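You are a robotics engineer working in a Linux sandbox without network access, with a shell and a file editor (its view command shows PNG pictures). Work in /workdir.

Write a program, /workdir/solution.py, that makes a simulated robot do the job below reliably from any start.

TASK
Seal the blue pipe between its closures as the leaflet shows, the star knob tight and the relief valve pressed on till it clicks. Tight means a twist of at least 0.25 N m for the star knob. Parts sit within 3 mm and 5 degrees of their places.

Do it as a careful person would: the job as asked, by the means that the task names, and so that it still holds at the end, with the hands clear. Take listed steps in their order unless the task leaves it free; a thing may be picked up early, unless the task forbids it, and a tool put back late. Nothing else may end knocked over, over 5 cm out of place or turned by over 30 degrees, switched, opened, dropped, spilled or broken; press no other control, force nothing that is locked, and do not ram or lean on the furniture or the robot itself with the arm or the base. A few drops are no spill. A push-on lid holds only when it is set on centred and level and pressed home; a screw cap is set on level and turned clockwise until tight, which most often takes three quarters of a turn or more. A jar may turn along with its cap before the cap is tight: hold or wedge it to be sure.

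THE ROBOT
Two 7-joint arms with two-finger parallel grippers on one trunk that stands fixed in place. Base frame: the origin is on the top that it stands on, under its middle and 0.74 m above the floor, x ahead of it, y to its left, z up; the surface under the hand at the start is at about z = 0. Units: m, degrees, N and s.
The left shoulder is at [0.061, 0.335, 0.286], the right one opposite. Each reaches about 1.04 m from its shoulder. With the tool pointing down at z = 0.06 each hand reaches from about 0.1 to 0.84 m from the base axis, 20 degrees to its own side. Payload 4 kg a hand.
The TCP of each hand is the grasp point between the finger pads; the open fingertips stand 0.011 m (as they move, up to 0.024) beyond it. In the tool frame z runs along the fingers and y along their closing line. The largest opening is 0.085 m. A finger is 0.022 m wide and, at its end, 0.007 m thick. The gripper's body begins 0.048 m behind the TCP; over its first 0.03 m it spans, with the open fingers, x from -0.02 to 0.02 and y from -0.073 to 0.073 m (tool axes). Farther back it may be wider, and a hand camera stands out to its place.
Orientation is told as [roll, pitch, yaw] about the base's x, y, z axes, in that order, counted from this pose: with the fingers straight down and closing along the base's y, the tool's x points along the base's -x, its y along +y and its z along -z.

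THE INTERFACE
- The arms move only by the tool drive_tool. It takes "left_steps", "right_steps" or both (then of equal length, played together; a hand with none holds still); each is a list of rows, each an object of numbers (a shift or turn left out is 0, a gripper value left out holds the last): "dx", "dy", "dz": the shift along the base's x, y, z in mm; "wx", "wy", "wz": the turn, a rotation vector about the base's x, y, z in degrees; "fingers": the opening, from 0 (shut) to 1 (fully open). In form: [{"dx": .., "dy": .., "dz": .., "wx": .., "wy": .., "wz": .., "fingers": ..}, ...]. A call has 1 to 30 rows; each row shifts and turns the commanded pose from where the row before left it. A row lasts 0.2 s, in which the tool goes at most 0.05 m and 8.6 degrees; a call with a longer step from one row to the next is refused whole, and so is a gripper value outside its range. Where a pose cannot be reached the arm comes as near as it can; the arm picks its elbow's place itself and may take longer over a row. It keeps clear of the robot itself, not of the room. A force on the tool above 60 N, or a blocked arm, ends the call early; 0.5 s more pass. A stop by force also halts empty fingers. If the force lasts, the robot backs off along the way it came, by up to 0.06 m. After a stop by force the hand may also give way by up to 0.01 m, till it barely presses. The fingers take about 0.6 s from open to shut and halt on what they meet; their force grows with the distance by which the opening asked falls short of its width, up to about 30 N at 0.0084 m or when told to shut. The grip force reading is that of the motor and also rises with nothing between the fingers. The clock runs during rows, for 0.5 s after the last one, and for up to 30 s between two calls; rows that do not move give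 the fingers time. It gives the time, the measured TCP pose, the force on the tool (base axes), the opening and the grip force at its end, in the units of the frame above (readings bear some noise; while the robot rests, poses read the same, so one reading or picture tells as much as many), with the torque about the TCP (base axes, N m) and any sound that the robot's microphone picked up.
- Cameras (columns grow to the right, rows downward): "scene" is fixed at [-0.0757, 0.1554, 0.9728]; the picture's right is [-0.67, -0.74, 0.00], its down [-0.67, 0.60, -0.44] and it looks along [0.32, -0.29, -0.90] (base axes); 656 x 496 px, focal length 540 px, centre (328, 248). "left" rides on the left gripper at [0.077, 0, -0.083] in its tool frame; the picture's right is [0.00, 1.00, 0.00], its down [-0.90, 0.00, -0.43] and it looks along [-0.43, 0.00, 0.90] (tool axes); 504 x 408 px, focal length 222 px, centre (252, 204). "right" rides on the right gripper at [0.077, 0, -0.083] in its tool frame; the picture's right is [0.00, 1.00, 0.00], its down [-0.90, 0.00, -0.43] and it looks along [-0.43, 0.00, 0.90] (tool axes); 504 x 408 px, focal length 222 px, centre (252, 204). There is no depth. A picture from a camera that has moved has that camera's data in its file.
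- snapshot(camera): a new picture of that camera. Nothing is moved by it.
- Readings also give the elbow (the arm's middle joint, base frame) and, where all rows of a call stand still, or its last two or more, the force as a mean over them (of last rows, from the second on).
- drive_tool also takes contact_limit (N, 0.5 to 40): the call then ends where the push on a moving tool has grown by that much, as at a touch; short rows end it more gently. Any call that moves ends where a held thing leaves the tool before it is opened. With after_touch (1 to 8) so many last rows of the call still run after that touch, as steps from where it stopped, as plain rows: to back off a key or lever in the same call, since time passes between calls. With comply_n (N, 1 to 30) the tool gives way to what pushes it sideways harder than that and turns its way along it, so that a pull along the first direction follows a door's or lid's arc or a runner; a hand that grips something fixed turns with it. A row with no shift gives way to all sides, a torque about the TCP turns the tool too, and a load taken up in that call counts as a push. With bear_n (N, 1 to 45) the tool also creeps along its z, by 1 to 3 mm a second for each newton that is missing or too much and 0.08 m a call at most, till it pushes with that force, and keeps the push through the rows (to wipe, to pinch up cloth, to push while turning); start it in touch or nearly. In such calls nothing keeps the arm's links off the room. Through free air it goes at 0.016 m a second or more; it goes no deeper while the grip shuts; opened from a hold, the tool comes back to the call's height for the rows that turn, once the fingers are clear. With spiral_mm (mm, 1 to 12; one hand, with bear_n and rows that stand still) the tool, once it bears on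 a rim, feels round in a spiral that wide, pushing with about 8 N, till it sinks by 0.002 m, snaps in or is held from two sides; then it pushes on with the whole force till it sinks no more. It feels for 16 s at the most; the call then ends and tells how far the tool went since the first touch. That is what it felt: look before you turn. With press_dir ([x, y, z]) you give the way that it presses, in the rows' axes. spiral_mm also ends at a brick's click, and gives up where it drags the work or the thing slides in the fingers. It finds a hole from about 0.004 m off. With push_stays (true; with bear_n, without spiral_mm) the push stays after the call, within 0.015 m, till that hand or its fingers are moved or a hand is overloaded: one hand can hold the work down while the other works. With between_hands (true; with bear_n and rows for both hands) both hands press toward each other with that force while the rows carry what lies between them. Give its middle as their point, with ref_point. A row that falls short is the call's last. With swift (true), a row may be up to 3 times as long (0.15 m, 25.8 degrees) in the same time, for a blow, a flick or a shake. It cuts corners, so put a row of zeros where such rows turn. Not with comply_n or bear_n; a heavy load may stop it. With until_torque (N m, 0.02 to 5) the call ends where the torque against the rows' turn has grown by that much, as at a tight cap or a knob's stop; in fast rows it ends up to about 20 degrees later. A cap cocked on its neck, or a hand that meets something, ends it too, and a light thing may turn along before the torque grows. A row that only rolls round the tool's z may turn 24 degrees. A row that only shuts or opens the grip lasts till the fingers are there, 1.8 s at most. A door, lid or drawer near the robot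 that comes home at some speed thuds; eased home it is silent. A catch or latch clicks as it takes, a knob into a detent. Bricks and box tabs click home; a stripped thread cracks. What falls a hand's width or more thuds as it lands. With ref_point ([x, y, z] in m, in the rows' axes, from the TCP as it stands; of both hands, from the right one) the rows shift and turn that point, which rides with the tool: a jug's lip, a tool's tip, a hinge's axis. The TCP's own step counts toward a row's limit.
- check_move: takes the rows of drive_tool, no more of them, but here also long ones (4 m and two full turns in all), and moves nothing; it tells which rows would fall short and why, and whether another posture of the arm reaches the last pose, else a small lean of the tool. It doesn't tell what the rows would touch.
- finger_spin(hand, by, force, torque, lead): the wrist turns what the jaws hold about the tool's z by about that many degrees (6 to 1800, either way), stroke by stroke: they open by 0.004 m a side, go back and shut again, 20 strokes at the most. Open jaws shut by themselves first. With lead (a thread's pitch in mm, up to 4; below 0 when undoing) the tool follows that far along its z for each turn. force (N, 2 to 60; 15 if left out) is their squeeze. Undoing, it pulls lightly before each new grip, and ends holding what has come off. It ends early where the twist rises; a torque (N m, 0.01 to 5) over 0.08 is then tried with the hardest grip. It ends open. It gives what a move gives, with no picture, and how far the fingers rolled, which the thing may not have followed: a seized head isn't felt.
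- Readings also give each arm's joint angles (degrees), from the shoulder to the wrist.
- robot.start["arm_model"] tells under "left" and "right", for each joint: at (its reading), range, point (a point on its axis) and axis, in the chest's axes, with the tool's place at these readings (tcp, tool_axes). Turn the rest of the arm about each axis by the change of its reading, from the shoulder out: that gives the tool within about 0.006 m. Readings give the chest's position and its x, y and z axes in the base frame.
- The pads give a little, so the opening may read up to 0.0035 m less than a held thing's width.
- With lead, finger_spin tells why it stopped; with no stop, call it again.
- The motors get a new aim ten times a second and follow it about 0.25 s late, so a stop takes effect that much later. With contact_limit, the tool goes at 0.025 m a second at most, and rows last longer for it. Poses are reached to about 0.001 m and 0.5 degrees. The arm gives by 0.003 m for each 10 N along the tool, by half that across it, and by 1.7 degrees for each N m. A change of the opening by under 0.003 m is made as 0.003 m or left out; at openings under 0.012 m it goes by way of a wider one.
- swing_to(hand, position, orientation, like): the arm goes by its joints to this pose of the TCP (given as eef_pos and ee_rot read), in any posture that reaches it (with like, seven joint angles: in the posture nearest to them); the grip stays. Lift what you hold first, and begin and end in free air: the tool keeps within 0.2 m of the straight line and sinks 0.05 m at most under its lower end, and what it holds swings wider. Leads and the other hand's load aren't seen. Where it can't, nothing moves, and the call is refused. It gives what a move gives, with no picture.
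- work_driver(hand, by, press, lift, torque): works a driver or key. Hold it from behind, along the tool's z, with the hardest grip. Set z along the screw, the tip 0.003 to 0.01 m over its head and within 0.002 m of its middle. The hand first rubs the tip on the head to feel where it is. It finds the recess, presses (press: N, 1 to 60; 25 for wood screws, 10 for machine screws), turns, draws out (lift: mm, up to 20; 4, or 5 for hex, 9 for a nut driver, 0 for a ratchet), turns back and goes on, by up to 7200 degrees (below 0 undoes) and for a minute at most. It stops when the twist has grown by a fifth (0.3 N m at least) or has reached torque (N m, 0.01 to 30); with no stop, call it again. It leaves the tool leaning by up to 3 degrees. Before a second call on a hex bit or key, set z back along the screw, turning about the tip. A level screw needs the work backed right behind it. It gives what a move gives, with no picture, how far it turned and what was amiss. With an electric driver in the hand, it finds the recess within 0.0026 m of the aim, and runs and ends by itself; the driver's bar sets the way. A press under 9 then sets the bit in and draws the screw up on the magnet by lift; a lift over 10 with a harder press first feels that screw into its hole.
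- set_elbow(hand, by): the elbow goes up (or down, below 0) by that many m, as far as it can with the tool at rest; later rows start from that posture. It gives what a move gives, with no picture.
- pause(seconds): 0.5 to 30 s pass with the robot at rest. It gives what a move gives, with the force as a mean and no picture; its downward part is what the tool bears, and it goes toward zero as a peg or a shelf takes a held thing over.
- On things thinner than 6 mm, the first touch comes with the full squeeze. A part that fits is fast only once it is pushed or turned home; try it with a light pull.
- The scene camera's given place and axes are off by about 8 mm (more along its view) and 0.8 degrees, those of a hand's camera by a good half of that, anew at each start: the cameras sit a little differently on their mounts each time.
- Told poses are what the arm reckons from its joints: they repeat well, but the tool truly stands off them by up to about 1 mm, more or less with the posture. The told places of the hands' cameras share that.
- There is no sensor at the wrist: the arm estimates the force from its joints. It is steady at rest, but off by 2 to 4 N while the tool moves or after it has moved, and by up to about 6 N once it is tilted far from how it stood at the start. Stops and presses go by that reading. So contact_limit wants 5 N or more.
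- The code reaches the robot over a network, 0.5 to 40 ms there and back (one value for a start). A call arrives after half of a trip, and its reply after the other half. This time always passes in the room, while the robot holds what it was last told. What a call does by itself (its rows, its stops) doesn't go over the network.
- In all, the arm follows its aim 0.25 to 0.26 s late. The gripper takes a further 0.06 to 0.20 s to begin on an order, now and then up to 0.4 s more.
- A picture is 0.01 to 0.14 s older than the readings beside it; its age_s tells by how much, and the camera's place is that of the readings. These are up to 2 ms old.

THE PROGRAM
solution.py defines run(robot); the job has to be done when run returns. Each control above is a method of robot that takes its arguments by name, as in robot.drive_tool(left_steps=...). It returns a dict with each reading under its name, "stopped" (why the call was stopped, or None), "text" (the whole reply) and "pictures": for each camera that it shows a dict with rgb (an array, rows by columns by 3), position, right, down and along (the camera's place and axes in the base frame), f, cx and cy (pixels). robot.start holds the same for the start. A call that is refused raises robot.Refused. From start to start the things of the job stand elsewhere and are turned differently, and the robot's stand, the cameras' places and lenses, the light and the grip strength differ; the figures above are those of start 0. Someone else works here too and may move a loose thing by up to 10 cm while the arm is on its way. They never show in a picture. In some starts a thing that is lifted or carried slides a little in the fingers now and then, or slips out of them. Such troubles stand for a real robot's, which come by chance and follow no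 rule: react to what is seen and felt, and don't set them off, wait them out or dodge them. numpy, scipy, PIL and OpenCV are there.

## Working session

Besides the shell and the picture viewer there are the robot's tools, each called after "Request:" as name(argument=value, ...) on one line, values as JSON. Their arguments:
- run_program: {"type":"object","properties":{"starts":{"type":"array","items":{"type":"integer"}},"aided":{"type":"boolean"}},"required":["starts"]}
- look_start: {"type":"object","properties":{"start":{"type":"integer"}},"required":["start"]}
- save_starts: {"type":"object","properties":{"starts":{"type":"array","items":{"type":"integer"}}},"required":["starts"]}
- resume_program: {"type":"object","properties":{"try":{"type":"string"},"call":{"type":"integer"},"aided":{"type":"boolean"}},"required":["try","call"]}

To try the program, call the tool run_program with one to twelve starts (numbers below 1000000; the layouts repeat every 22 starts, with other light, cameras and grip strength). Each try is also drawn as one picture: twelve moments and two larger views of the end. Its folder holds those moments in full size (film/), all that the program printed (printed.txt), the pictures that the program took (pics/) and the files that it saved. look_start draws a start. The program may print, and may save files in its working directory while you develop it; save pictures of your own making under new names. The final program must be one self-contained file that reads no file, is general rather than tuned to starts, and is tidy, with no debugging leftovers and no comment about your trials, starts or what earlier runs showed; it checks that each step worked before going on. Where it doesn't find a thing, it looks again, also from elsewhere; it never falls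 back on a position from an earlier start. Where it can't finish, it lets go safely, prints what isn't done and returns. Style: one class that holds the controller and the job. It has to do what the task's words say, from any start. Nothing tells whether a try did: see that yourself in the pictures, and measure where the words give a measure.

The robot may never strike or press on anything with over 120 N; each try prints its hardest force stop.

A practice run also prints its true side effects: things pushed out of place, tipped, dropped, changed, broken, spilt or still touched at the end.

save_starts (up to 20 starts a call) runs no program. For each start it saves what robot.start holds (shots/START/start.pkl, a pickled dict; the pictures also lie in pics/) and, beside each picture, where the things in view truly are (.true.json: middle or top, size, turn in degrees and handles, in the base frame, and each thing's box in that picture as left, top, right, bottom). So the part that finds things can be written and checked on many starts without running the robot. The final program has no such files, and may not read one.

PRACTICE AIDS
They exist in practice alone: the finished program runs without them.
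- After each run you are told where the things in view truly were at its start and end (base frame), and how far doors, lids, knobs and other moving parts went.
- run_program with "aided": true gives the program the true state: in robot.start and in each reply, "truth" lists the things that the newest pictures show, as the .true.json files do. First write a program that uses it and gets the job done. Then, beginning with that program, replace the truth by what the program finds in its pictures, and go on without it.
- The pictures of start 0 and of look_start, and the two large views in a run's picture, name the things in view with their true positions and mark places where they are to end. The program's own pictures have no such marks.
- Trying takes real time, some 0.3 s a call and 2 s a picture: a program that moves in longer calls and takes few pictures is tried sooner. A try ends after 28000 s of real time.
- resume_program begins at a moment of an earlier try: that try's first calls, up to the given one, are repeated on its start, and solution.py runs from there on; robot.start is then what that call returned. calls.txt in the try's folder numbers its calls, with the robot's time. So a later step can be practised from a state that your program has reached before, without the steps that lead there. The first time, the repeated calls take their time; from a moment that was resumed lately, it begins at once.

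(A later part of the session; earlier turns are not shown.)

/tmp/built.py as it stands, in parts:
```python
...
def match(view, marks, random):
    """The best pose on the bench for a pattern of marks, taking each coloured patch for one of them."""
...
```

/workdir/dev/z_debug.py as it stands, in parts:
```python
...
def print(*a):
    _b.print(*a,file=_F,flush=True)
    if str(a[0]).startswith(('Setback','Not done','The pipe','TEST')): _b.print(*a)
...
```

Request:
run_program(starts=[13,56,4,7,10,17], aided=true)

```text
start 13: the program ran to its end; ended at 1172 s after 571 calls; force stops 0; side effects: none; picture: runs/041_start13/film.png
truly, at the start (base frame, m): bottom closure middle [0.222, 0.289, 0.094], turned -115.0 degrees; pipe seal middle [0.197, 0.451, 0.008], turned -101.0 degrees; filler core middle [0.253, 0.541, 0.065], turned -103.0 degrees; test pipe middle [0.059, 0.543, 0.06], turned -96.0 degrees; pipe seal middle [0.143, 0.155, 0.008], turned -104.0 degrees; top closure middle [0.101, 0.026, 0.01], turned -78.0 degrees; star knob middle [0.229, 0.161, 0.012], turned -97.0 degrees; relief valve middle [0.353, 0.087, 0.011], turned -16.0 degrees; leaflet middle [0.477, 0.379, 0.133], turned -72.0 degrees; reagent bottle middle [0.59, -0.14, 0.078], turned -105.0 degrees; core peg middle [0.253, 0.541, 0.016], turned -103.0 degrees
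truly, at the end (base frame, m): bottom closure middle [0.222, 0.289, 0.094], turned -115.0 degrees; pipe seal middle [0.231, 0.309, 0.148], turned -165.0 degrees; test pipe middle [0.231, 0.308, 0.088], turned 159.0 degrees; pipe seal middle [0.231, 0.309, 0.028], turned 138.0 degrees; top closure middle [0.153, 0.308, 0.01], turned 126.0 degrees; star knob middle [0.229, 0.161, 0.012], turned -97.0 degrees; relief valve middle [0.353, 0.087, 0.011], turned -16.0 degrees; core peg middle [0.253, 0.541, 0.016], turned -103.0 degrees; leaflet middle [0.477, 0.379, 0.133], turned -72.0 degrees
Setback: no hand can take the top closure to its place
Setback: no hand can take the top closure to its place
Setback: it found no way there; nothing moved
Setback: it found no way there; nothing moved
Setback: it found no way there; nothing moved
Setback: no hand can take the top closure to its place
Setback: it found no way there; nothing moved
Setback: no hand gets to the top closure
Not done: top closure, star knob, relief valve

start 56: the program ran to its end; ended at 888 s after 500 calls; force stops 0; side effects: none; picture: runs/041_start56/film.png
truly, at the start (base frame, m): bottom closure middle [0.189, 0.069, 0.094], turned 90.0 degrees; pipe seal middle [0.014, 0.101, 0.008], turned -106.0 degrees; filler core middle [0.233, 0.279, 0.065], turned -76.0 degrees; test pipe middle [-0.037, 0.206, 0.06], turned -48.0 degrees; pipe seal middle [0.185, -0.053, 0.008], turned -97.0 degrees; top closure middle [0.042, -0.233, 0.01], turned -78.0 degrees; star knob middle [0.175, -0.165, 0.012], turned 61.0 degrees; relief valve middle [0.318, -0.186, 0.02], turned -118.0 degrees; leaflet middle [0.428, 0.105, 0.133], turned -79.0 degrees; reagent bottle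 middle [0.54, -0.39, 0.078], turned -105.0 degrees; core peg middle [0.233, 0.279, 0.016], turned -76.0 degrees
truly, at the end (base frame, m): bottom closure middle [0.189, 0.069, 0.094], turned 91.0 degrees; pipe seal middle [0.189, 0.047, 0.028], turned -133.0 degrees; test pipe middle [0.188, 0.047, 0.088], turned -149.0 degrees; top closure middle [0.189, 0.047, 0.162], turned 179.0 degrees; star knob middle [0.189, 0.047, 0.191], turned -128.0 degrees; relief valve middle [0.318, -0.186, 0.02], turned -118.0 degrees; leaflet middle [0.428, 0.105, 0.133], turned -79.0 degrees; core peg middle [0.233, 0.279, 0.016], turned -76.0 degrees; reagent bottle middle [0.54, -0.39, 0.078], turned -105.0 degrees; retain box middle [0.54, -0.57, 0.038], turned -93.0 degrees
Setback: the seal is not where it was
Setback: the seal is not where it was
Setback: the top closure slipped out of the hand
Setback: there is no free way for the left arm
Setback: the top closure is not where it was
Setback: the top closure slipped out of the hand
TEST COMPLETE

start 4: the program ran to its end; ended at 804 s after 427 calls; force stops 0; side effects: none; picture: runs/041_start4/film.png
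truly, at the start (base frame, m): bottom closure middle [0.145, -0.063, 0.094], turned -101.0 degrees; pipe seal middle [0.055, 0.118, 0.008], turned 10.0 degrees; filler core middle [0.265, 0.109, 0.065], turned -69.0 degrees; test pipe middle [0.163, 0.187, 0.06], turned -89.0 degrees; pipe seal middle [0.003, -0.163, 0.008], turned -103.0 degrees; top closure middle [0.165, -0.39, 0.01], turned -113.0 degrees; star knob middle [0.2, -0.26, 0.012], turned 99.0 degrees; relief valve middle [0.355, -0.338, 0.011], turned -138.0 degrees; leaflet middle [0.477, 0.038, 0.133], turned -76.0 degrees; core peg middle [0.265, 0.109, 0.016], turned -69.0 degrees; reagent bottle middle [0.59, -0.54, 0.078], turned -105.0 degrees; retain box middle [0.59, -0.72, 0.038], turned -93.0 degrees
truly, at the end (base frame, m): bottom closure middle [0.145, -0.063, 0.094], turned -101.0 degrees; pipe seal middle [0.15, -0.041, 0.028], turned -35.0 degrees; test pipe middle [0.15, -0.041, 0.088], turned -29.0 degrees; top closure middle [0.15, -0.042, 0.162], turned -22.0 degrees; star knob middle [0.149, -0.041, 0.191], turned 12.0 degrees; relief valve middle [0.355, -0.338, 0.011], turned -138.0 degrees; core peg middle [0.265, 0.109, 0.016], turned -69.0 degrees; leaflet middle [0.477, 0.038, 0.133], turned -76.0 degrees
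Setback: there is no free way for the left arm
Setback: no hand gets to the top closure
Setback: no hand gets to the top closure
Setback: no hand gets to the top closure
Setback: no hand gets to the top closure
Setback: no hand gets to the star knob
TEST COMPLETE

start 7: the program ran to its end; ended at 547 s after 249 calls; force stops 0; side effects: none; picture: runs/041_start7/film.png
truly, at the start (base frame, m): bottom closure middle [0.157, -0.199, 0.094], turned -91.0 degrees; pipe seal middle [0.042, -0.111, 0.008], turned -60.0 degrees; filler core middle [0.191, 0.059, 0.065], turned -129.0 degrees; test pipe middle [0.174, -0.045, 0.06], turned 45.0 degrees; pipe seal middle [0.008, -0.227, 0.008], turned -100.0 degrees; top closure middle [0.059, -0.438, 0.01], turned -87.0 degrees; star knob middle [0.269, -0.273, 0.012], turned -147.0 degrees; relief valve middle [0.198, -0.394, 0.011], turned -70.0 degrees; reagent bottle middle [0.54, -0.59, 0.078], turned -105.0 degrees; leaflet middle [0.464, -0.266, 0.133], turned -102.0 degrees; retain box middle [0.54, -0.77, 0.038], turned -93.0 degrees
truly, at the end (base frame, m): bottom closure middle [0.157, -0.199, 0.094], turned -91.0 degrees; pipe seal middle [0.566, 0.4, 0.008], turned -142.0 degrees; filler core middle [0.158, -0.177, 0.077], turned -69.0 degrees; test pipe middle [0.158, -0.177, 0.088], turned 30.0 degrees; top closure middle [0.059, -0.438, 0.01], turned -87.0 degrees; star knob middle [0.269, -0.273, 0.012], turned -147.0 degrees; relief valve middle [0.198, -0.394, 0.011], turned -70.0 degrees
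Setback: the seal slipped out of the hand
Setback: the seal is not where it was
Setback: no hand gets to the seal
Setback: no hand gets to the seal
Setback: no hand gets to the seal
Setback: no hand gets to the seal
Setback: no hand gets to the seal
Setback: no hand gets to the seal
Setback: no hand gets to the seal
Setback: no hand gets to the seal
Not done: upper seal, top closure, star knob, relief valve

start 10: the program ran to its end; ended at 605 s after 336 calls; force stops 0; side effects: none; picture: runs/041_start10/film.png
truly, at the start (base frame, m): bottom closure middle [0.274, -0.294, 0.094], turned 7.0 degrees; pipe seal middle [0.122, -0.256, 0.008], turned -41.0 degrees; filler core middle [0.281, -0.09, 0.065], turned -51.0 degrees; test pipe middle [0.045, -0.168, 0.06], turned 35.0 degrees; pipe seal middle [0.295, -0.475, 0.008], turned -62.0 degrees; top closure middle [0.399, -0.545, 0.01], turned -73.0 degrees; star knob middle [0.475, -0.302, 0.012], turned -58.0 degrees; relief valve middle [0.382, -0.394, 0.02], turned -33.0 degrees; leaflet middle [0.587, -0.17, 0.133], turned -39.0 degrees; core peg middle [0.281, -0.09, 0.016], turned -51.0 degrees
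truly, at the end (base frame, m): bottom closure middle [0.274, -0.294, 0.094], turned 7.0 degrees; pipe seal middle [0.253, -0.296, 0.028], turned 107.0 degrees; test pipe middle [0.253, -0.296, 0.088], turned 65.0 degrees; top closure middle [0.253, -0.297, 0.162], turned -39.0 degrees; star knob middle [0.252, -0.297, 0.191], turned -138.0 degrees; relief valve middle [0.382, -0.394, 0.02], turned -33.0 degrees; core peg middle [0.281, -0.09, 0.016], turned -51.0 degrees; leaflet middle [0.587, -0.17, 0.133], turned -39.0 degrees
TEST COMPLETE

start 17: the program ran to its end; ended at 1375 s after 695 calls; force stops 0; side effects: pt seal high on the floor; picture: runs/041_start17/film.png
truly, at the start (base frame, m): bottom closure middle [0.181, 0.196, 0.094], turned 144.0 degrees; pipe seal middle [-0.037, 0.335, 0.008], turned -122.0 degrees; filler core middle [0.192, 0.355, 0.065], turned -72.0 degrees; test pipe middle [0.122, 0.438, 0.06], turned -61.0 degrees; pipe seal middle [0.149, -0.047, 0.008], turned -91.0 degrees; top closure middle [-0.013, -0.114, 0.01], turned -83.0 degrees; star knob middle [0.09, 0.056, 0.012], turned -80.0 degrees; relief valve middle [0.255, -0.121, 0.011], turned 146.0 degrees; leaflet middle [0.461, 0.255, 0.133], turned -99.0 degrees
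truly, at the end (base frame, m): bottom closure middle [0.181, 0.196, 0.094], turned 144.0 degrees; filler core middle [0.199, 0.183, 0.077], turned -72.0 degrees; test pipe middle [0.198, 0.183, 0.088], turned -106.0 degrees; pipe seal middle [-0.65, 1.15, -0.732], turned 61.0 degrees; top closure middle [-0.013, -0.114, 0.01], turned -83.0 degrees; star knob middle [0.09, 0.056, 0.012], turned -80.0 degrees; relief valve middle [0.255, -0.121, 0.011], turned 146.0 degrees; retain box middle [0.54, -0.47, 0.038], turned -93.0 degrees
Setback: no hand can take the lower seal to its place
Setback: no hand can take the lower seal to its place
Setback: the seal slipped out of the hand
Setback: the upper seal, the base plate or the leaflet is not to be found
Setback: no hand gets to the seal
Setback: no hand gets to the seal
Setback: no hand gets to the seal
Setback: the seal is not where it was
Setback: no hand gets to the seal
Setback: the seal is not where it was
Not done: upper seal, top closure, star knob, relief valve
```

```bash
cd /workdir; grep -n "Setback\|STEP\|TRUTH\|PLAN" runs/041_start7/debug.txt | sed "s/'//g" | cut -c1-200 | head -30; grep -n "Setback\|STEP\|TRUTH\|PLAN" runs/041_start13/debug.txt | sed "s/'//g" | cut -c1-200 | tail -42
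```

```text
18:STEP lower seal 11.5
55:Setback: the seal slipped out of the hand
60:STEP lower seal 75.8
135:  PLAN lower seal [ 291.8 -126.7    8. ] left cost 2.32 pick 0.29 drop 0.76 tilt 38 slant 38 [ 62.1  51.9  32.3 109.7 -85.1  62.  -31.2]
154:Setback: the seal is not where it was
160:STEP lower seal 243.2
170:  PLAN lower seal [305.7 -66.3   8. ] left cost 2.23 pick 0.41 drop 0.62 tilt 38 slant 38 [ 32.9  46.8   0.  113.8 -69.3  41.1 -30.3]
213:STEP filler core 331.8
214:  PLAN filler core [191.9  58.9  65. ] left cost 1.17 pick 0.13 drop 0.45 tilt 15 slant 15 [ 51.3  21.2   0.1 120.6 -15.6  48.8 -39.8]
252:STEP pipe 376.2
253:  PLAN pipe [175.  -44.1  60. ] left cost 0.78 pick 0.06 drop 0.54 tilt 0 slant 0 [  72.7   25.5    0.   112.5   -0.    42.  -102.7]
295:STEP upper seal 422.8
296:  TRUTH no way to lean it
297:  TRUTH leaning [(pipe seal, [0.158, -0.177, 0.028], 0)]
298:  TRUTH seen [(array([566., 400.,   8.]), 180, np.float64(0.88))]
299:  PLAN upper seal [566.5 399.8   8. ] none None
300:Setback: no hand gets to the seal
304:STEP upper seal 446.2
310:  PLAN upper seal [566.  399.5   8. ] none None
311:Setback: no hand gets to the seal
315:STEP upper seal 466.3
319:  PLAN upper seal [565.9 399.6   8. ] none None
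320:Setback: no hand gets to the seal
324:STEP upper seal 475.4
328:  PLAN upper seal [565.3 399.9   8. ] none None
329:Setback: no hand gets to the seal
333:STEP upper seal 483.4
340:  PLAN upper seal [565.9 400.4   8. ] none None
341:Setback: no hand gets to the seal
345:STEP upper seal 504.9
226:STEP upper seal 278.9
227:  TRUTH leaning [(pipe seal, [0.266, 0.368, 0.02], 52), (pipe seal, [0.231, 0.308, 0.028], 0)]
228:  TRUTH seen [(array([266., 368.,  21.]), 52, np.float64(0.76))]
278:  PLAN upper seal [325.9 203.1   8. ] right cost 0.82 pick 0.09 drop 0.27 tilt 15 slant 15 [ 55.8  53.2  -0.   77.5 -19.9  48.2 -87.6]
315:STEP top closure 391.1
364:  TRUTH leaning [(top closure, [0.156, 0.279, 0.024], 38)]
365:  TRUTH seen [(array([155., 280.,  24.]), 37, np.float64(0.48))]
366:  PLAN top closure [155.5 279.8  23.6] none None
384:  PLAN top closure [139.6 302.   10. ] none None
405:  PLAN top closure [161.3 348.6  10. ] none None
431:Setback: no hand can take the top closure to its place
434:STEP top closure 573.2
438:  PLAN top closure [146.3 301.   10. ] none None
458:  PLAN top closure [171.  345.6  10. ] none None
478:  PLAN top closure [140.3 305.9  10. ] none None
497:Setback: no hand can take the top closure to its place
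500:STEP top closure 679.0
504:  PLAN top closure [157.9 353.9  10. ] left cost 5.36 pick 3.15 drop 0.56 tilt 55 slant 55 [-92.1  62.4 -27.2 130.9   7.2  43.5 149. ]
511:Setback: it found no way there; nothing moved
514:STEP top closure 694.7
520:  PLAN top closure [157.2 353.1  10. ] none None
540:  PLAN top closure [144.7 304.6  10. ] none None
552:Setback: it found no way there; nothing moved
557:STEP top closure 777.9
564:  PLAN top closure [145.6 305.2  10. ] none None
586:  PLAN top closure [171.6 349.3  10. ] none None
608:  PLAN top closure [144.1 304.4  10. ] none None
615:Setback: it found no way there; nothing moved
619:STEP top closure 892.0
634:  PLAN top closure [144.4 306.6  10. ] none None
658:  PLAN top closure [165.5 353.3  10. ] none None
677:  PLAN top closure [145.2 308.1  10. ] none None
699:Setback: no hand can take the top closure to its place
702:STEP top closure 1029.6
708:  PLAN top closure [166.8 355.6  10. ] none None
725:  PLAN top closure [142.6 310.8  10. ] none None
735:Setback: it found no way there; nothing moved
740:STEP top closure 1101.8
744:  PLAN top closure [143.2 311.   10. ] none None
762:  PLAN top closure [167.9 356.4  10. ] none None
781:  PLAN top closure [152.3 306.8  10. ] none None
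782:Setback: no hand gets to the top closure
```

View /workdir/runs/041_start7/film.png

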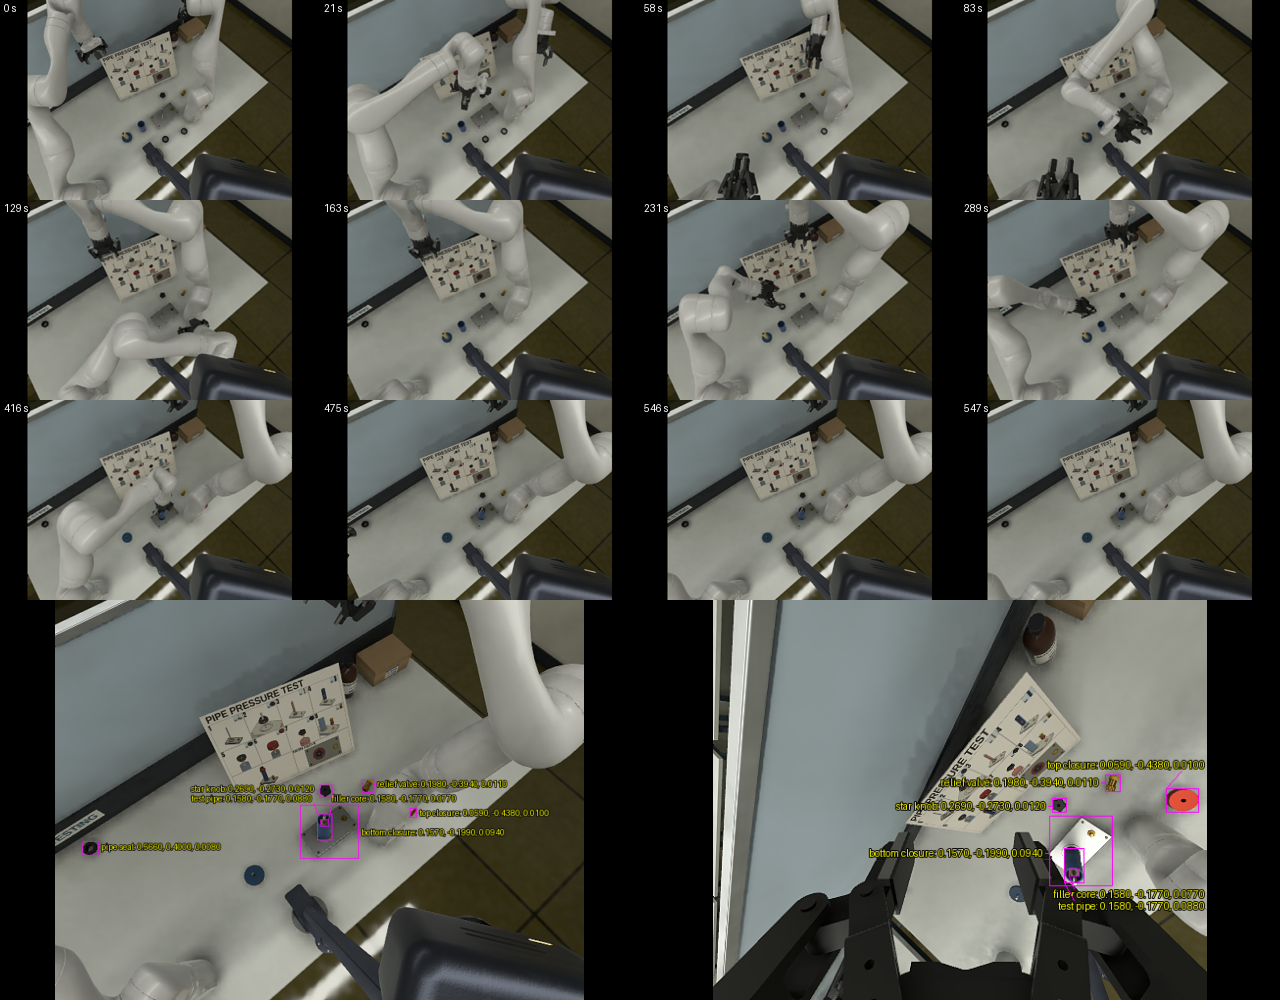

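```bash
cd /workdir; cat > dev/v6.py <<'E'
import glob,re,os,collections
C=collections.Counter(); N=0; NS=0
for d in sorted(glob.glob('runs/0[2-9]*_start*')):
    f=d+'/debug.txt' if os.path.exists(d+'/debug.txt') else d+'/printed.txt'
    L=open(f).read().split('\n')
    if any('DROPS' in l for l in L[:5]) or not any('STEP' in l or 'sealed' in l or 'Not done' in l for l in L): continue
    N+=1; k=0
    for i,l in enumerate(L):
        m=re.match('Setback: the (.*) slipped',l)
        if m:
            k+=1; C[m[1]]+=1
            nxt=next((x for x in L[i:] if 'PLAN' in x),'')
            print(d[5:],m[1],re.sub(' +',' ',nxt)[:60],'| FAIL' if any('Not done' in x for x in L) else '')
    NS+=k>0
print(N,NS,C)
E
python3 dev/v6.py | tail -70
```

```text
020_start3 filler core  PLAN filler core [ 197.1 -157.8 57. ] left cost 1.19 pick 0 
020_start3 star knob  PLAN star knob [ 433.8 -396.2 11.5] right cost 0.70 pick 0. 
021_start19 relief valve  PLAN relief valve [186. 146.9 11.2] none None 
021_start19 relief valve  PLAN relief valve [363.9 390.9 11.2] left cost 3.41 pick 1. 
021_start5 seal  PLAN lower seal [ 58.2 -96.9 8. ] none None | FAIL
027_start1 seal  PLAN lower seal [309.7 123.5 8. ] none None | FAIL
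033_start23 seal  PLAN lower seal [165.5 233. 8. ] right cost 2.25 pick 0.63  
034_start1 pipe  PLAN pipe [191.7 277.7 60. ] right cost 1.36 pick 0.28 drop 
034_start1 relief valve  PLAN relief valve [143. 117.1 31.2] none None 
034_start23 pipe  PLAN pipe [284.5 209.9 20. ] right cost 2.11 pick 0.20 drop 
034_start24 seal  PLAN filler core [ 54.3 139.5 65. ] right cost 1.16 pick 0. 
035_start44 pipe  
035_start44 top closure  
035_start51 seal  
035_start55 pipe  
036_start47 seal  PLAN filler core [ 174.2 -117.2 65. ] left cost 1.47 pick 0 
037_start50 star knob  
037_start53 pipe  
037_start53 pipe  
037_start56 seal  | FAIL
037_start56 seal  | FAIL
037_start60 pipe  
037_start60 pipe  
037_start60 top closure  
037_start73 seal  | FAIL
039_start1 seal  PLAN filler core [265.6 326.7 65. ] left cost 1.42 pick 0.3 
039_start3 seal  PLAN upper seal [ 523.2 -496.1 8. ] right cost 1.27 pick 0. 
039_start56 pipe  PLAN pipe [ 65.7 -23.8 20. ] none None 
039_start56 top closure  PLAN top closure [ 132.7 -247.5 10. ] left cost 1.77 pick 0 
039_start9 seal  PLAN upper seal [161.4 -98.1 18.4] left cost 2.96 pick 1.21 
040_start1 top closure  PLAN top closure [ 69. -174.8 10. ] left cost 1.03 pick 0.4 
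040_start5 filler core  PLAN filler core [221.7 169.9 65. ] right cost 1.15 pick 0. 
041_start17 seal  PLAN upper seal [ 513. -267.3 16. ] none None | FAIL
041_start56 top closure  PLAN top closure [263.8 -93.5 10. ] left cost 0.78 pick 0.2 
041_start56 top closure  PLAN top closure [263.8 -93.5 10. ] left cost 0.78 pick 0.2 
041_start7 seal  PLAN lower seal [ 291.8 -126.7 8. ] left cost 2.32 pick 0.2 | FAIL
83 26 Counter({'seal': 14, 'pipe': 9, 'top closure': 6, 'relief valve': 3, 'filler core': 2, 'star knob': 2})
```

```bash
cd /workdir; cat > dev/v7.py <<'E'
import glob,re,os
for d in sorted(glob.glob('runs/0[2-9]*_start*')):
    f=d+'/debug.txt' if os.path.exists(d+'/debug.txt') else d+'/printed.txt'
    L=open(f).read().split('\n')
    for i,l in enumerate(L):
        if l.startswith('Setback: the seal slipped'):
            prev=[x for x in L[max(0,i-6):i] if re.match(r' +\d+\.\d [lr] ',x)][-2:]
            if not prev: continue
            step=[x for x in L[:i] if x.startswith('STEP')][-1].split()[1]
            go=any('LETGO' in x for x in L[i-3:i])
            print(d[5:],step,'LETGO' if go else 'natural')
            for p in prev: print('     ',re.sub(r"\s+",' ',p).replace("'",'')[:210])
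            nxt=next((x for x in L[i:] if 'PLAN' in x and 'seal' in x or 'TRUTH' in x and 'seal' in x),''); print('       ->',re.sub(r"\s+",' ',nxt)[:130])
E
python3 dev/v7.py
```

```text
021_start5 lower natural
       32.7 r drive 1x{fingers: 0.29} -> [ 44.4 153.5 34.2] [-0.2, -38.1, -149.5] F [-0.1, -1.4, 0.2] w 25.6 4.3 
       35.5 r drive 13x{dz: 19.01} -> [ 43.8 153. 245.6] [-0.1, -38.0, -149.6] F [-1.1, -0.9, -2.3] w 24.4 0.0 [heard: thud, thud, stopped in row 12 (right hand): the held thing left the tool; the commanded pose is n
       ->  PLAN lower seal [ 58.2 -96.9 8. ] none None
026_start28 upper LETGO
       210.3 l drive 6x{dz: 26.27} -> [145.3 -93.2 190.3] [-0.4, 0.2, 90.1] F [-0.1, -0.8, -2.0] w 32.4 4.8 
       211.8 l drive 4x{fingers: 0.45} -> [144.6 -93.2 189.2] [-0.4, 0.2, 90.1] F [-0.2, -0.7, -1.2] w 38.1 0.0 [heard: thud]
       ->  TRUTH [('pipe seal', [0.185, 0.1, 0.028], 0), ('pipe seal', [0.146, -0.093, 0.008], 180)]
026_start29 upper LETGO
       275.7 l swing_to dev2 -> [ -3.2 -185.5 294.7] [-7.1, -6.3, 36.2] F [0.0, -1.4, 0.7] w 32.0 5.5 
       277.2 l drive 4x{fingers: 0.45} -> [ -3.5 -185.5 294.7] [-7.2, -6.3, 36.2] F [0.0, -1.6, 0.6] w 38.4 0.1 [heard: thud, thud, thud]
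       ->  TRUTH [('pipe seal', [0.158, -0.177, 0.028], 0), ('pipe seal', [0.392, -0.318, -0.724], 126)]
026_start30 upper LETGO
       255.3 l drive 2x{dz: 26.1} -> [ 38.7 -194.8 86.6] [-0.1, -15.0, -44.6] F [-1.2, -1.9, -1.9] w 34.6 3.1 
       256.9 l drive 4x{fingers: 0.48} -> [ 37.6 -194.8 86.6] [-0.1, -15.0, -44.6] F [-0.1, -1.0, -2.4] w 41.0 0.1 
       ->  TRUTH [('pipe seal', [0.285, -0.123, 0.028], 0), ('pipe seal', [0.037, -0.196, 0.008], 180)]
027_start1 lower natural
       1036.2 l swing_to dev0 -> [310.8 122.5 268.9] [0.1, -38.0, -120.0] F [0.3, -0.9, -2.6] w 30.9 20.0 
       1037.9 l drive 8x{dx: 0.02, dy: -0.03, dz: -26.27, wy: 0.01} -> [311.5 122.2 209.2] [0.1, -38.3, -120.2] F [0.3, 0.6, -1.9] w 24.4 0.1 [heard: thud, thud, stopped in row 3 (left hand): the held thing left the 
       ->  PLAN lower seal [309.7 123.5 8. ] none None
029_start12 upper LETGO
       310.8 l swing_to dev0 -> [189.9 -3.3 277.6] [0.0, -14.7, 90.3] F [-1.5, 0.7, -1.5] w 32.9 3.8 
       312.7 l drive 4x{fingers: 0.46} -> [189.4 -3.9 276.8] [0.0, -14.7, 90.3] F [-1.0, 0.1, -0.5] w 39.5 0.1 [heard: thud]
       ->  TRUTH [('pipe seal', [0.189, 0.047, 0.028], 0), ('pipe seal', [0.188, -0.003, 0.028], 180)]
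029_start28 lower natural
       71.7 r drive 8x{dy: -0.05, dz: -4.98, wx: 0.03, wy: 0.03} {contact_limit: 8} -> [193.1 99.4 228.8] [0.1, -38.1, 180.0] F [1.7, 3.3, 0.9] w 25.5 4.5 
       75.8 r drive 30x{dx: -0.02, dz: -4.99} {contact_limit: 8} -> [193. 99.8 148.9] [0.1, -38.1, -180.0] F [1.9, 2.1, 1.1] w 24.0 0.0 [heard: thud, stopped in row 17 (right hand): the held thing left the tool; the 
       ->  PLAN upper seal [145.3 -92.8 8. ] left cost 1.10 pick 0.20 drop 0.50 tilt 0 slant 0 [ 78.4 39.6 -0. 109.2 0. 31.2 11.6]
029_start28 upper LETGO
       229.0 l drive 6x{dz: 26.27} -> [145. -93.6 189.9] [0.0, 0.3, 90.4] F [-0.4, 0.0, -2.7] w 32.4 4.3 
       230.5 l drive 4x{fingers: 0.45} -> [144.8 -93.9 189.4] [0.1, 0.1, 90.4] F [-0.3, 1.1, -1.0] w 38.4 0.1 [heard: thud]
       ->  TRUTH [('pipe seal', [0.185, 0.099, 0.028], 0), ('pipe seal', [0.146, -0.093, 0.008], 180)]
029_start30 upper LETGO
       401.9 l drive 2x{dz: 26.1} -> [ 40. -194.2 86.3] [0.1, -15.0, -120.2] F [-0.7, -1.1, -0.9] w 32.4 4.9 
       403.4 l drive 4x{fingers: 0.46} -> [ 39.9 -194.4 86.3] [0.1, -15.0, -120.2] F [-0.7, -1.1, -0.7] w 39.2 0.1 
       ->  TRUTH [('pipe seal', [0.284, -0.122, 0.028], 0), ('pipe seal', [-0.011, -0.179, 0.008], 0)]
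033_start23 lower natural
       37.4 r drive 1x{fingers: 0.29} -> [170.8 229.4 34.1] [-0.1, -38.1, 135.1] F [-3.7, -0.7, -0.9] w 26.0 4.3 
       39.5 r drive 13x{dz: 18.95} -> [171.1 229.3 183.2] [-0.1, -38.0, 135.1] F [-1.8, -1.1, -1.4] w 24.0 0.1 [heard: thud, stopped in row 8 (right hand): the held thing left the tool; the commanded pose is now the 
       ->  PLAN lower seal [165.5 233. 8. ] right cost 2.25 pick 0.63 drop 0.52 tilt 38 slant 38 [ 59. 55.4 0. 86.5 -51.2 52.2 -51.3]
034_start24 lower natural
       67.6 l drive 8x{dx: -0.04, dz: -4.58} {contact_limit: 10} -> [224.8 43.2 54.7] [-0.3, -45.2, -134.8] F [-0.3, -1.0, 2.5] w 30.0 25.0 ["stopped in row 8 (left hand): the force on the tool changed by as much as 
       83.0 l drive 2x{} {bear_n: 10, spiral_mm: 3, press_dir: [0, 0, -1]} -> [228.6 50. 56.1] [1.3, -45.7, -132.8] F [1.6, -1.5, 2.0] w 23.1 0.1 [the left tool went since the first touch: [0.0038, 0.0071, 0.0012], s
       ->  PLAN upper seal [ 79.5 -103.2 8. ] left cost 1.13 pick 0.52 drop 0.32 tilt 0 slant 0 [ 87.2 39.8 -0. 108.7 0. 31.5 -57.3]
036_start47 lower natural
       45.1 l drive 9x{dx: -0.02, dy: -0.06, dz: -4.46, wy: 0.01} {contact_limit: 8} -> [ 279.5 -344. 228.4] [0.0, -38.0, -120.0] F [-1.6, 1.1, 4.7] w 25.8 4.5 
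       47.2 l drive 30x{dx: -0.01, dy: -0.01, dz: -4.96} {contact_limit: 8} -> [ 279.4 -344.1 197.5] [0.1, -38.0, -120.0] F [0.2, -1.0, 2.8] w 23.6 0.1 [heard: thud, stopped in row 7 (left hand): the held thing left 
       ->  PLAN upper seal [ 359.3 -502.2 8. ] right cost 1.35 pick 0.18 drop 0.39 tilt 15 slant 15 [-30.1 40.2 0. 110.5 0. 44.3 0.1]
039_start1 lower natural
       230.2 r drive 1x{dx: -0.31, dy: -0.85, dz: -0.32, wx: -0.1, wy: 0.23, wz: -0.05} -> [192.1 55.8 229. ] [0.4, -37.9, 164.4] F [1.5, -2.5, 0.5] w 26.0 4.5 
       231.9 r drive 30x{dz: -4.97, wx: 0.01} {contact_limit: 8} -> [191.7 55.5 195.8] [0.4, -38.0, 164.4] F [1.0, -2.1, 1.2] w 23.9 0.0 [stopped in row 7 (right hand): the held thing left the tool; the commanded pos
       ->  TRUTH leaning [('pipe seal', [0.185, 0.058, 0.028], 0), ('pipe seal', [0.22, 0.142, 0.018], 111)]
039_start3 upper natural
       387.0 r drive 1x{fingers: 0.29} -> [ 387.7 -290.4 441.3] [-91.7, 2.5, 157.7] F [-1.9, -3.3, -3.8] w 25.6 8.8 [stopped in row 1 (right hand): the held thing left the tool; the commanded pose is now the measured
       388.0 r drive 9x{dx: -3.36, dy: -8.24, dz: -0.28, wx: -0.01, wy: -0.02, wz: -0.02} -> [ 375.6 -320.1 440.3] [-91.6, 2.5, 157.6] F [-1.8, -0.1, -3.5] w 24.4 0.1 [stopped in row 4 (right hand): the held thing le
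       ->  PLAN upper seal [ 523.2 -496.1 8. ] right cost 1.27 pick 0.11 drop 0.70 tilt 0 slant 0 [-40.1 50.1 -33.4 95.7 36.3 45.5 124.9]
039_start9 upper natural
       343.1 r swing_to dev1 -> [130.6 104.6 326.1] [16.9, 48.0, -4.7] F [0.2, 1.3, -0.1] w 25.5 4.5 
       346.5 r swing_to dev1 -> [149.3 46.6 278.1] [7.5, 4.6, 60.6] F [0.3, -0.4, 1.0] w 25.5 4.0 
       ->  PLAN upper seal [161.4 -98.1 18.4] left cost 2.96 pick 1.21 drop 0.20 tilt 29 slant 38 [ 77.6 53.1 -32. 98.1 56.5 67.1 -158.2]
041_start17 upper natural
       479.5 l drive 1x{fingers: 0.68} -> [279.3 318.2 428.5] [125.3, 51.6, -164.4] F [1.8, -0.9, -2.4] w 58.0 0.0 [heard: thud, stopped in row 1 (right hand): the held thing left the tool; the commanded pose is now 
       481.6 r drive 8x{dx: -0.65, dy: -8.29, dz: 5.55, wx: 0.01, wy: 0.02, wz: -0.01} -> [272.8 208.6 500.3] [-50.5, -30.2, 153.5] F [-1.5, 4.5, 1.6] w 24.8 0.2 [heard: thud, thud, thud, thud]
       ->  PLAN upper seal [ 513. -267.3 16. ] none None
041_start7 lower natural
       71.6 l drive 1x{fingers: 0.58} -> [ 53.1 150.3 474.9] [-82.2, -61.8, 44.7] F [0.4, 1.3, 3.2] w 49.3 0.0 [heard: thud, stopped in row 1 (right hand): the held thing left the tool; the commanded pose is now the 
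       73.7 r drive 8x{dx: 7.68, dy: -6.25, dz: -0.66, wx: -0.04, wy: 0.01, wz: -0.02} -> [154.7 68.8 465.4] [-94.3, -27.8, -126.4] F [-1.8, 2.4, 1.9] w 32.8 0.0 [heard: thud]
       ->  PLAN lower seal [ 291.8 -126.7 8. ] left cost 2.32 pick 0.29 drop 0.76 tilt 38 slant 38 [ 62.1 51.9 32.3 109.7 -85.1 62. -31.2]
```

```bash
cd /workdir; for r in 041_start7 041_start17; do echo $r; grep -B12 -m1 "Setback: the seal slipped" runs/$r/debug.txt | grep -v "^         " | sed "s/'//g; s/  */ /g" | cut -c1-330; done; echo;  grep -B9 -m1 "Setback: the seal slipped" runs/039_start3/printed.txt | grep -v "^         " | sed "s/'//g; s/  */ /g" | cut -c1-330
```

```text
041_start7
 54.5 l swing_to dev1 -> [108.3 138. 369.3] [-41.0, -40.5, 45.2] F [1.0, 0.2, 2.0] w 25.5 3.9 
 56.1 l swing_to dev1 -> [ 53. 150.3 474.8] [-82.0, -62.3, 44.4] F [1.0, 1.1, 2.2] w 25.5 3.6 
 58.3 r swing_to dev0 -> [ 276.3 -348.6 278. ] [48.0, 28.3, 20.4] F [0.9, 1.6, 1.3] w 58.3 0.1 
 61.6 r swing_to dev2 -> [ 281.4 -131.9 294.4] [51.8, -41.0, 73.4] F [0.5, 1.0, 2.3] w 58.0 0.0 
 66.5 r swing_to dev1 -> [153.7 68.9 465.4] [-94.5, -27.8, -126.7] F [0.7, 3.3, 1.4] w 58.0 0.1 
 67.4 r drive 2x{dx: -19.21, dy: 15.85, dz: 1.72, wx: 0.05, wy: -0.18, wz: 0.18} -> [114.9 100.9 468.5] [-94.0, -27.5, -126.3] F [-0.1, 2.4, 1.5] w 58.0 0.1 
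 joints [ 4.4 31.6 -48.8 111.8 -73.4 78.9 13.9]
 69.2 r drive 6x{dx: -3.85, dy: 3.05, dz: 0.39, wx: 0.02, wy: 0.03, wz: -0.05} {contact_limit: 8} -> [ 92.5 119.4 470.6] [-94.0, -27.5, -126.4] F [0.5, 1.7, 0.8] w 58.0 0.0 
 joints [ 7.7 31.1 -49.8 112.5 -76.5 75.5 14.8]
 70.1 r drive 1x{fingers: 0.39} -> [ 93.4 119.5 470.2] [-94.4, -27.5, -126.2] F [0.1, 2.0, 1.8] w 36.8 8.2 
 71.6 l drive 1x{fingers: 0.58} -> [ 53.1 150.3 474.9] [-82.2, -61.8, 44.7] F [0.4, 1.3, 3.2] w 49.3 0.0 [heard: thud, stopped in row 1 (right hand): the held thing left the tool; the commanded pose is now the measured one]
 73.7 r drive 8x{dx: 7.68, dy: -6.25, dz: -0.66, wx: -0.04, wy: 0.01, wz: -0.02} -> [154.7 68.8 465.4] [-94.3, -27.8, -126.4] F [-1.8, 2.4, 1.9] w 32.8 0.0 [heard: thud]
Setback: the seal slipped out of the hand
041_start17
 464.7 l swing_to dev0 -> [246.5 174.3 319. ] [70.8, -3.6, 123.2] F [0.2, -1.8, -0.3] w 32.4 4.1 
 467.1 l swing_to dev0 -> [262.8 235.9 371.9] [91.4, 26.4, 144.1] F [1.5, -0.9, -1.7] w 32.4 4.0 
 469.4 l swing_to dev1 -> [279.8 318.2 428.5] [125.4, 51.8, -164.3] F [2.2, -1.6, -3.0] w 32.4 3.8 
 471.4 r swing_to dev6 -> [407.1 -33.7 407. ] [-26.2, -14.3, 130.5] F [1.9, 2.8, -0.8] w 49.7 0.1 
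 473.3 r swing_to dev2 -> [272. 209.1 500.4] [-50.4, -30.2, 153.5] F [-1.8, 4.0, 1.8] w 49.7 0.0 
 474.2 r drive 2x{dx: 1.48, dy: 20.76, dz: -13.65, wx: 0.04, wy: 0.06, wz: -0.04} -> [274.9 250.6 473.4] [-50.4, -30.3, 153.5] F [-1.0, 2.6, 2.0] w 49.7 0.0 
 joints [ 57. 9.5 -1.6 90.9 -43.2 34.1 -73.1]
 476.1 r drive 7x{dx: 0.25, dy: 3.58, dz: -2.4, wz: -0.01} {contact_limit: 8} -> [277.2 276. 456.6] [-50.4, -30.3, 153.5] F [-1.7, 4.4, 0.5] w 49.7 0.0 
 joints [ 58.1 13.1 -2.4 89.6 -43.5 31.2 -72.7]
 477.8 r drive 1x{fingers: 0.29} -> [277.5 275.3 456.6] [-50.7, -29.8, 154.0] F [-1.4, 4.3, 1.6] w 27.2 11.9 
 479.5 l drive 1x{fingers: 0.68} -> [279.3 318.2 428.5] [125.3, 51.6, -164.4] F [1.8, -0.9, -2.4] w 58.0 0.0 [heard: thud, stopped in row 1 (right hand): the held thing left the tool; the commanded pose is now the measured one]
 481.6 r drive 8x{dx: -0.65, dy: -8.29, dz: 5.55, wx: 0.01, wy: 0.02, wz: -0.01} -> [272.8 208.6 500.3] [-50.5, -30.2, 153.5] F [-1.5, 4.5, 1.6] w 24.8 0.2 [heard: thud, thud, thud, thud]
Setback: the seal slipped out of the hand

 379.9 r swing_to dev2 -> [ 298.5 -473.2 310.6] [-42.1, -15.3, 141.3] F [-2.9, -1.7, -1.1] w 49.2 0.2 
 381.9 r swing_to dev2 -> [ 357.5 -365.6 439. ] [-91.6, 2.5, 157.7] F [-2.1, -2.5, -5.1] w 49.2 0.0 
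 382.8 r drive 2x{dx: 9.49, dy: 23.62, dz: 0.61, wy: -0.13, wz: -0.09} -> [ 376.5 -317.6 439.5] [-92.0, 2.8, 157.4] F [-1.8, -1.9, -1.6] w 49.2 0.0 
 383.5 r drive 1x{dx: -0.02, dy: -0.76, dz: 0.73, wx: -0.26, wy: 0.17, wz: 0.11} -> [ 376.7 -318.5 440.7] [-91.5, 3.1, 157.3] F [-2.1, -1.2, -2.8] w 49.2 0.1 
 joints [-91.8 29.6 -50.9 120.9 -59.9 89.1 48.6]
 385.4 r drive 7x{dx: 1.6, dy: 3.98, dz: 0.06, wx: 0.05, wy: 0.04, wz: 0.03} {contact_limit: 8} -> [ 387.6 -290.1 441.3] [-91.6, 2.5, 157.7] F [-2.2, -3.6, -3.7] w 49.2 0.1 
 joints [-88.5 28.5 -52.1 123.1 -63.5 86. 49.4]
 387.0 r drive 1x{fingers: 0.29} -> [ 387.7 -290.4 441.3] [-91.7, 2.5, 157.7] F [-1.9, -3.3, -3.8] w 25.6 8.8 [stopped in row 1 (right hand): the held thing left the tool; the commanded pose is now the measured one]
 388.0 r drive 9x{dx: -3.36, dy: -8.24, dz: -0.28, wx: -0.01, wy: -0.02, wz: -0.02} -> [ 375.6 -320.1 440.3] [-91.6, 2.5, 157.6] F [-1.8, -0.1, -3.5] w 24.4 0.1 [stopped in row 4 (right hand): the held thing left the tool; the commanded pose is now the measured one]
Setback: the seal slipped out of the hand
```

```bash
cd /workdir; cat > dev/v8.py <<'E'
import glob,re,os
# hand-overs: a close by one hand at height > 250 followed by the other opening
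for d in sorted(glob.glob('runs/0[2-9]*_start*')):
    f=d+'/debug.txt' if os.path.exists(d+'/debug.txt') else d+'/printed.txt'
    L=[l for l in open(f).read().split('\n')]
    for i,l in enumerate(L[:-2]):
        m=re.match(r" +([\d.]+) ([lr]) drive 1x\{'fingers': (0\.0|0\.29|0\.39)\} +-> \[ *([-\d.]+) +([-\d.]+) +([-\d.]+) *\] (\[.*?\]) F (\[.*?\]) w ([\d.]+) ([\d.]+)(.*)",l)
        if m and float(m[6])>270 and float(m[9])>5:
            nx=re.sub(r'.*w ([\d.]+) ([\d.]+)',r'\1 \2',L[i+1])[:40]; n2=re.sub(r'.*w ([\d.]+) ([\d.]+)',r'\1 \2',L[i+2])[:30]
            print(d[5:],m[1],m[3],'z',m[6],m[7],'w',m[9],m[10],m[11][:30],'|',nx,'|',n2,'|',L[i+3][:45] if 'Setback' in L[i+3] else '')
E
python3 dev/v8.py
```

```text
025_start10 66.7 0.39 z 297.2 [59.2, -25.5, 72.7] w 35.2 5.3   | 49.3 0.1  | 34.4 3.3  | 
025_start10 128.7 0.0 z 371. [-96.0, 5.9, 78.3] w 52.0 31.5   | 70.1 0.2  | 52.0 31.9  | 
025_start10 214.1 0.0 z 450. [63.3, -24.7, -159.1] w 35.2 31.4   | 54.1 0.1  | 35.2 31.5  | 
025_start10 276.0 0.0 z 376.3 [-63.0, -46.9, -22.9] w 21.6 31.9   | 39.2 0.1  | 21.6 32.1  | 
025_start10 352.9 0.29 z 342.9 [-90.3, 1.3, -169.1] w 26.4 5.7   | 57.9 0.1  | 25.9 4.6  | 
025_start18 62.6 0.39 z 336.2 [48.0, 22.8, 160.9] w 36.4 8.7   | 49.9 0.1  | 34.3 2.8  | 
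025_start18 320.6 0.29 z 371.8 [-102.0, 32.6, -132.7] w 28.3 10.5   | 58.5 0.0  | 25.5 4.2  | 
027_start1 421.1 0.29 z 337.8 [-80.6, 33.4, -158.2] w 28.3 11.4   | 58.4 0.0  | 25.6 3.8  | 
027_start6 242.9 0.29 z 382.7 [86.8, -68.8, -91.2] w 26.8 6.3   | 58.3 0.1  | 26.0 4.8  | 
029_start30 469.6 0.39 z 478.3 [-64.4, 8.0, 177.4] w 34.9 6.9   | 50.0 0.0  | 33.8 3.7  | 
039_start1 64.5 0.39 z 367.7 [103.9, 72.8, -143.1] w 35.3 6.2   | 49.6 0.1  | 34.4 2.2  | 
039_start1 580.5 0.0 z 454.1 [-66.1, 22.5, -159.4] w 35.3 35.9   | 53.6 0.2  | 35.3 35.6  | 
039_start1 659.2 0.0 z 469. [-66.3, 32.8, -155.4] w 36.7 35.6   | 53.6 0.0  | 36.7 35.7  | 
039_start13 105.3 0.29 z 496.5 [-29.6, 51.2, 58.9] w 26.8 7.0   | 58.5 0.0  | 25.5 3.1  | 
039_start13 361.4 0.39 z 425.5 [82.1, -36.0, 24.9] w 35.1 5.5   | 49.7 0.0 ['stopped in row 1 (right hand) | 34.1 2.7  | 
039_start3 159.4 0.29 z 441.4 [-42.2, 45.7, 30.1] w 25.6 8.4   | 57.6 0.1  | 25.6 4.8  | 
039_start3 387.0 0.29 z 441.3 [-91.7, 2.5, 157.7] w 25.6 8.8  ['stopped in row 1 (right han | 24.4 0.1 ['stopped in row 4 (right hand) | Setback: the seal slipped out  | 
039_start56 827.2 0.0 z 435. [-51.9, -56.9, 133.9] w 36.4 35.7   | 54.4 0.1  | 36.4 35.9  | 
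039_start56 944.2 0.0 z 469.2 [-14.7, 36.1, 62.7] w 36.0 35.7   | 53.7 0.0  | 36.0 34.9  | 
039_start9 336.4 0.29 z 432. [-71.8, 65.4, -146.7] w 28.7 16.3   | 58.1 0.1  | 25.5 4.1  | 
039_start9 593.8 0.0 z 494.3 [-29.2, 43.5, 67.3] w 35.3 30.3   | 53.9 0.0  | 35.3 30.7  | 
041_start13 106.4 0.29 z 358.5 [81.7, 49.9, 108.2] w 27.3 5.5   | 58.5 0.1  | 25.5 4.2  | 
041_start13 334.4 0.39 z 317.9 [91.1, 55.0, 12.6] w 35.6 6.0   | 49.9 0.1  | 34.3 2.4  | 
041_start17 58.3 0.39 z 349.5 [39.2, 42.0, -13.4] w 34.7 5.2   | 50.0 0.1  | 34.4 3.3  | 
041_start17 477.8 0.29 z 456.6 [-50.7, -29.8, 154.0] w 27.2 11.9   | 58.0 0.0 ['heard: thud', 'stopped in row | 24.8 0.2 ['heard: thud, thud,  | Setback: the seal slipped out of the hand
041_start4 69.3 0.39 z 472.3 [59.9, 27.9, 159.5] w 36.9 9.0   | 49.2 0.0  | 33.9 3.5  | 
041_start4 735.3 0.0 z 458.2 [-51.4, -23.9, 154.8] w 35.1 36.3   | 54.0 0.1  | 35.1 36.0  | 
041_start56 555.1 0.0 z 491.9 [38.4, -43.5, 33.0] w 51.7 35.8   | 70.0 0.1  | 51.7 35.9  | 
041_start56 632.7 0.0 z 367.4 [78.4, 0.6, 112.0] w 50.7 35.7   | 70.4 0.0  | 50.7 35.7  | 
041_start56 834.6 0.0 z 452.2 [-68.5, -64.6, 34.1] w 36.0 35.4   | 54.7 0.1  | 36.0 35.8  | 
041_start7 70.1 0.39 z 470.2 [-94.4, -27.5, -126.2] w 36.8 8.2   | 49.3 0.0 ['heard: thud', 'stopped in row | 32.8 0.0 ['heard: thud'] | Setback: the seal slipped out of the hand
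041_start7 193.7 0.29 z 309.6 [-64.0, 33.7, -87.5] w 26.4 5.9   | 58.0 0.0  | 26.1 5.2  | 
```

```bash
cd /workdir; grep "Setback\|STEP\|TRUTH\|PLAN" runs/041_start17/debug.txt | sed "s/'//g; s/  */ /g" | cut -c1-150 | head -36; echo; grep "Setback\|STEP\|TRUTH\|PLAN" runs/041_start4/debug.txt | sed "s/'//g; s/  */ /g" | cut -c1-150 | tail -28
```

```text
STEP lower seal 11.5
 TRUTH leaning [(pipe seal, [0.124, 0.17, 0.018], 116), (pipe seal, [0.149, -0.047, 0.008], 180)]
 TRUTH seen [(array([150., -47., 8.]), 180, np.float64(0.9)), (array([125., 170., 18.]), 115, np.float64(0.69))]
 PLAN lower seal [125.1 170.1 18.1] none None
 PLAN lower seal [126.4 169.4 18.3] none None
 PLAN lower seal [125.7 169.2 18.2] none None
Setback: no hand can take the lower seal to its place
STEP lower seal 176.4
 PLAN lower seal [126.3 170.5 18. ] none None
 PLAN lower seal [125.5 169.7 18.2] none None
 PLAN lower seal [121.1 163.7 20. ] none None
Setback: no hand can take the lower seal to its place
STEP lower seal 263.0
 PLAN lower seal [107.2 141.9 8. ] right cost 2.79 pick 1.10 drop 0.40 tilt 45 slant 45 [ 55.8 49.2 0.1 120.7 -90.5 44. -14.4]
STEP filler core 332.8
 PLAN filler core [192.5 356.2 65. ] right cost 1.62 pick 0.21 drop 0.26 tilt 38 slant 38 [ 63.2 53.7 -0. 66.9 -45.2 55.5 -82.9]
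STEP pipe 373.8
 PLAN pipe [122.1 438.4 60. ] left cost 2.00 pick 0.54 drop 0.45 tilt 30 slant 30 [-60.3 21.4 0.1 133.5 0.2 55.1 0.2]
STEP upper seal 427.4
Setback: the seal slipped out of the hand
STEP upper seal 482.6
Setback: the upper seal, the base plate or the leaflet is not to be found
STEP upper seal 652.9
 PLAN upper seal [ 513. -267.3 16. ] none None
Setback: no hand gets to the seal
STEP upper seal 678.5
 PLAN upper seal [ 514.8 -269.9 15.9] none None
Setback: no hand gets to the seal
STEP upper seal 837.8
 PLAN upper seal [535.7 974.3 20. ] none None
Setback: no hand gets to the seal
STEP upper seal 962.7
 PLAN upper seal [-116.9 727.6 20. ] left cost 3.16 pick 0.83 drop 0.45 tilt 45 slant 45 [-136.9 61.7 0. 77.2 -29.9 78.7 152.4]
Setback: the seal is not where it was
STEP upper seal 1075.8
 PLAN upper seal [ 504.6 -256.1 16.2] none None

STEP upper seal 297.5
Setback: there is no free way for the left arm
STEP upper seal 304.2
 PLAN upper seal [ 1.5 -162.4 8. ] left cost 1.03 pick 0.35 drop 0.33 tilt 0 slant 0 [ 96.6 44.8 -0. 95.8 0. 39.4 -96.6]
STEP top closure 356.4
 TRUTH leaning [(top closure, [0.198, -0.089, 0.024], 38)]
 TRUTH seen [(array([194., -88., 10.]), 0, np.float64(0.87))]
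 PLAN top closure [194.1 -87.5 10. ] none None
Setback: no hand gets to the top closure
STEP top closure 407.8
 PLAN top closure [193.8 -93.2 10. ] none None
Setback: no hand gets to the top closure
STEP top closure 410.8
 PLAN top closure [194.9 -84.7 10. ] none None
Setback: no hand gets to the top closure
STEP top closure 421.3
 PLAN top closure [190. -83. 10.] none None
Setback: no hand gets to the top closure
STEP top closure 441.4
 PLAN top closure [196.3 -90.1 23.8] left cost 2.63 pick 1.38 drop 0.18 tilt 23 slant 15 [ 78. 51.6 32.3 93.3 -44.6 67.4 -16.6]
STEP star knob 509.8
 TRUTH leaning [(star knob, [0.072, -0.08, 0.018], 90)]
 TRUTH seen [(array([ 71., -81., 19.]), 147, np.float64(0.64))]
 PLAN star knob [ 33.1 -81.8 19. ] none None
 PLAN star knob [245. 101.5 15.8] none None
Setback: no hand gets to the star knob
STEP star knob 613.8
 PLAN star knob [289.5 -70.3 11.5] left cost 0.52 pick 0.10 drop 0.13 tilt 0 slant 0 [ 60. 41.8 -0. 103. 0. 35.1 -57.9]
```

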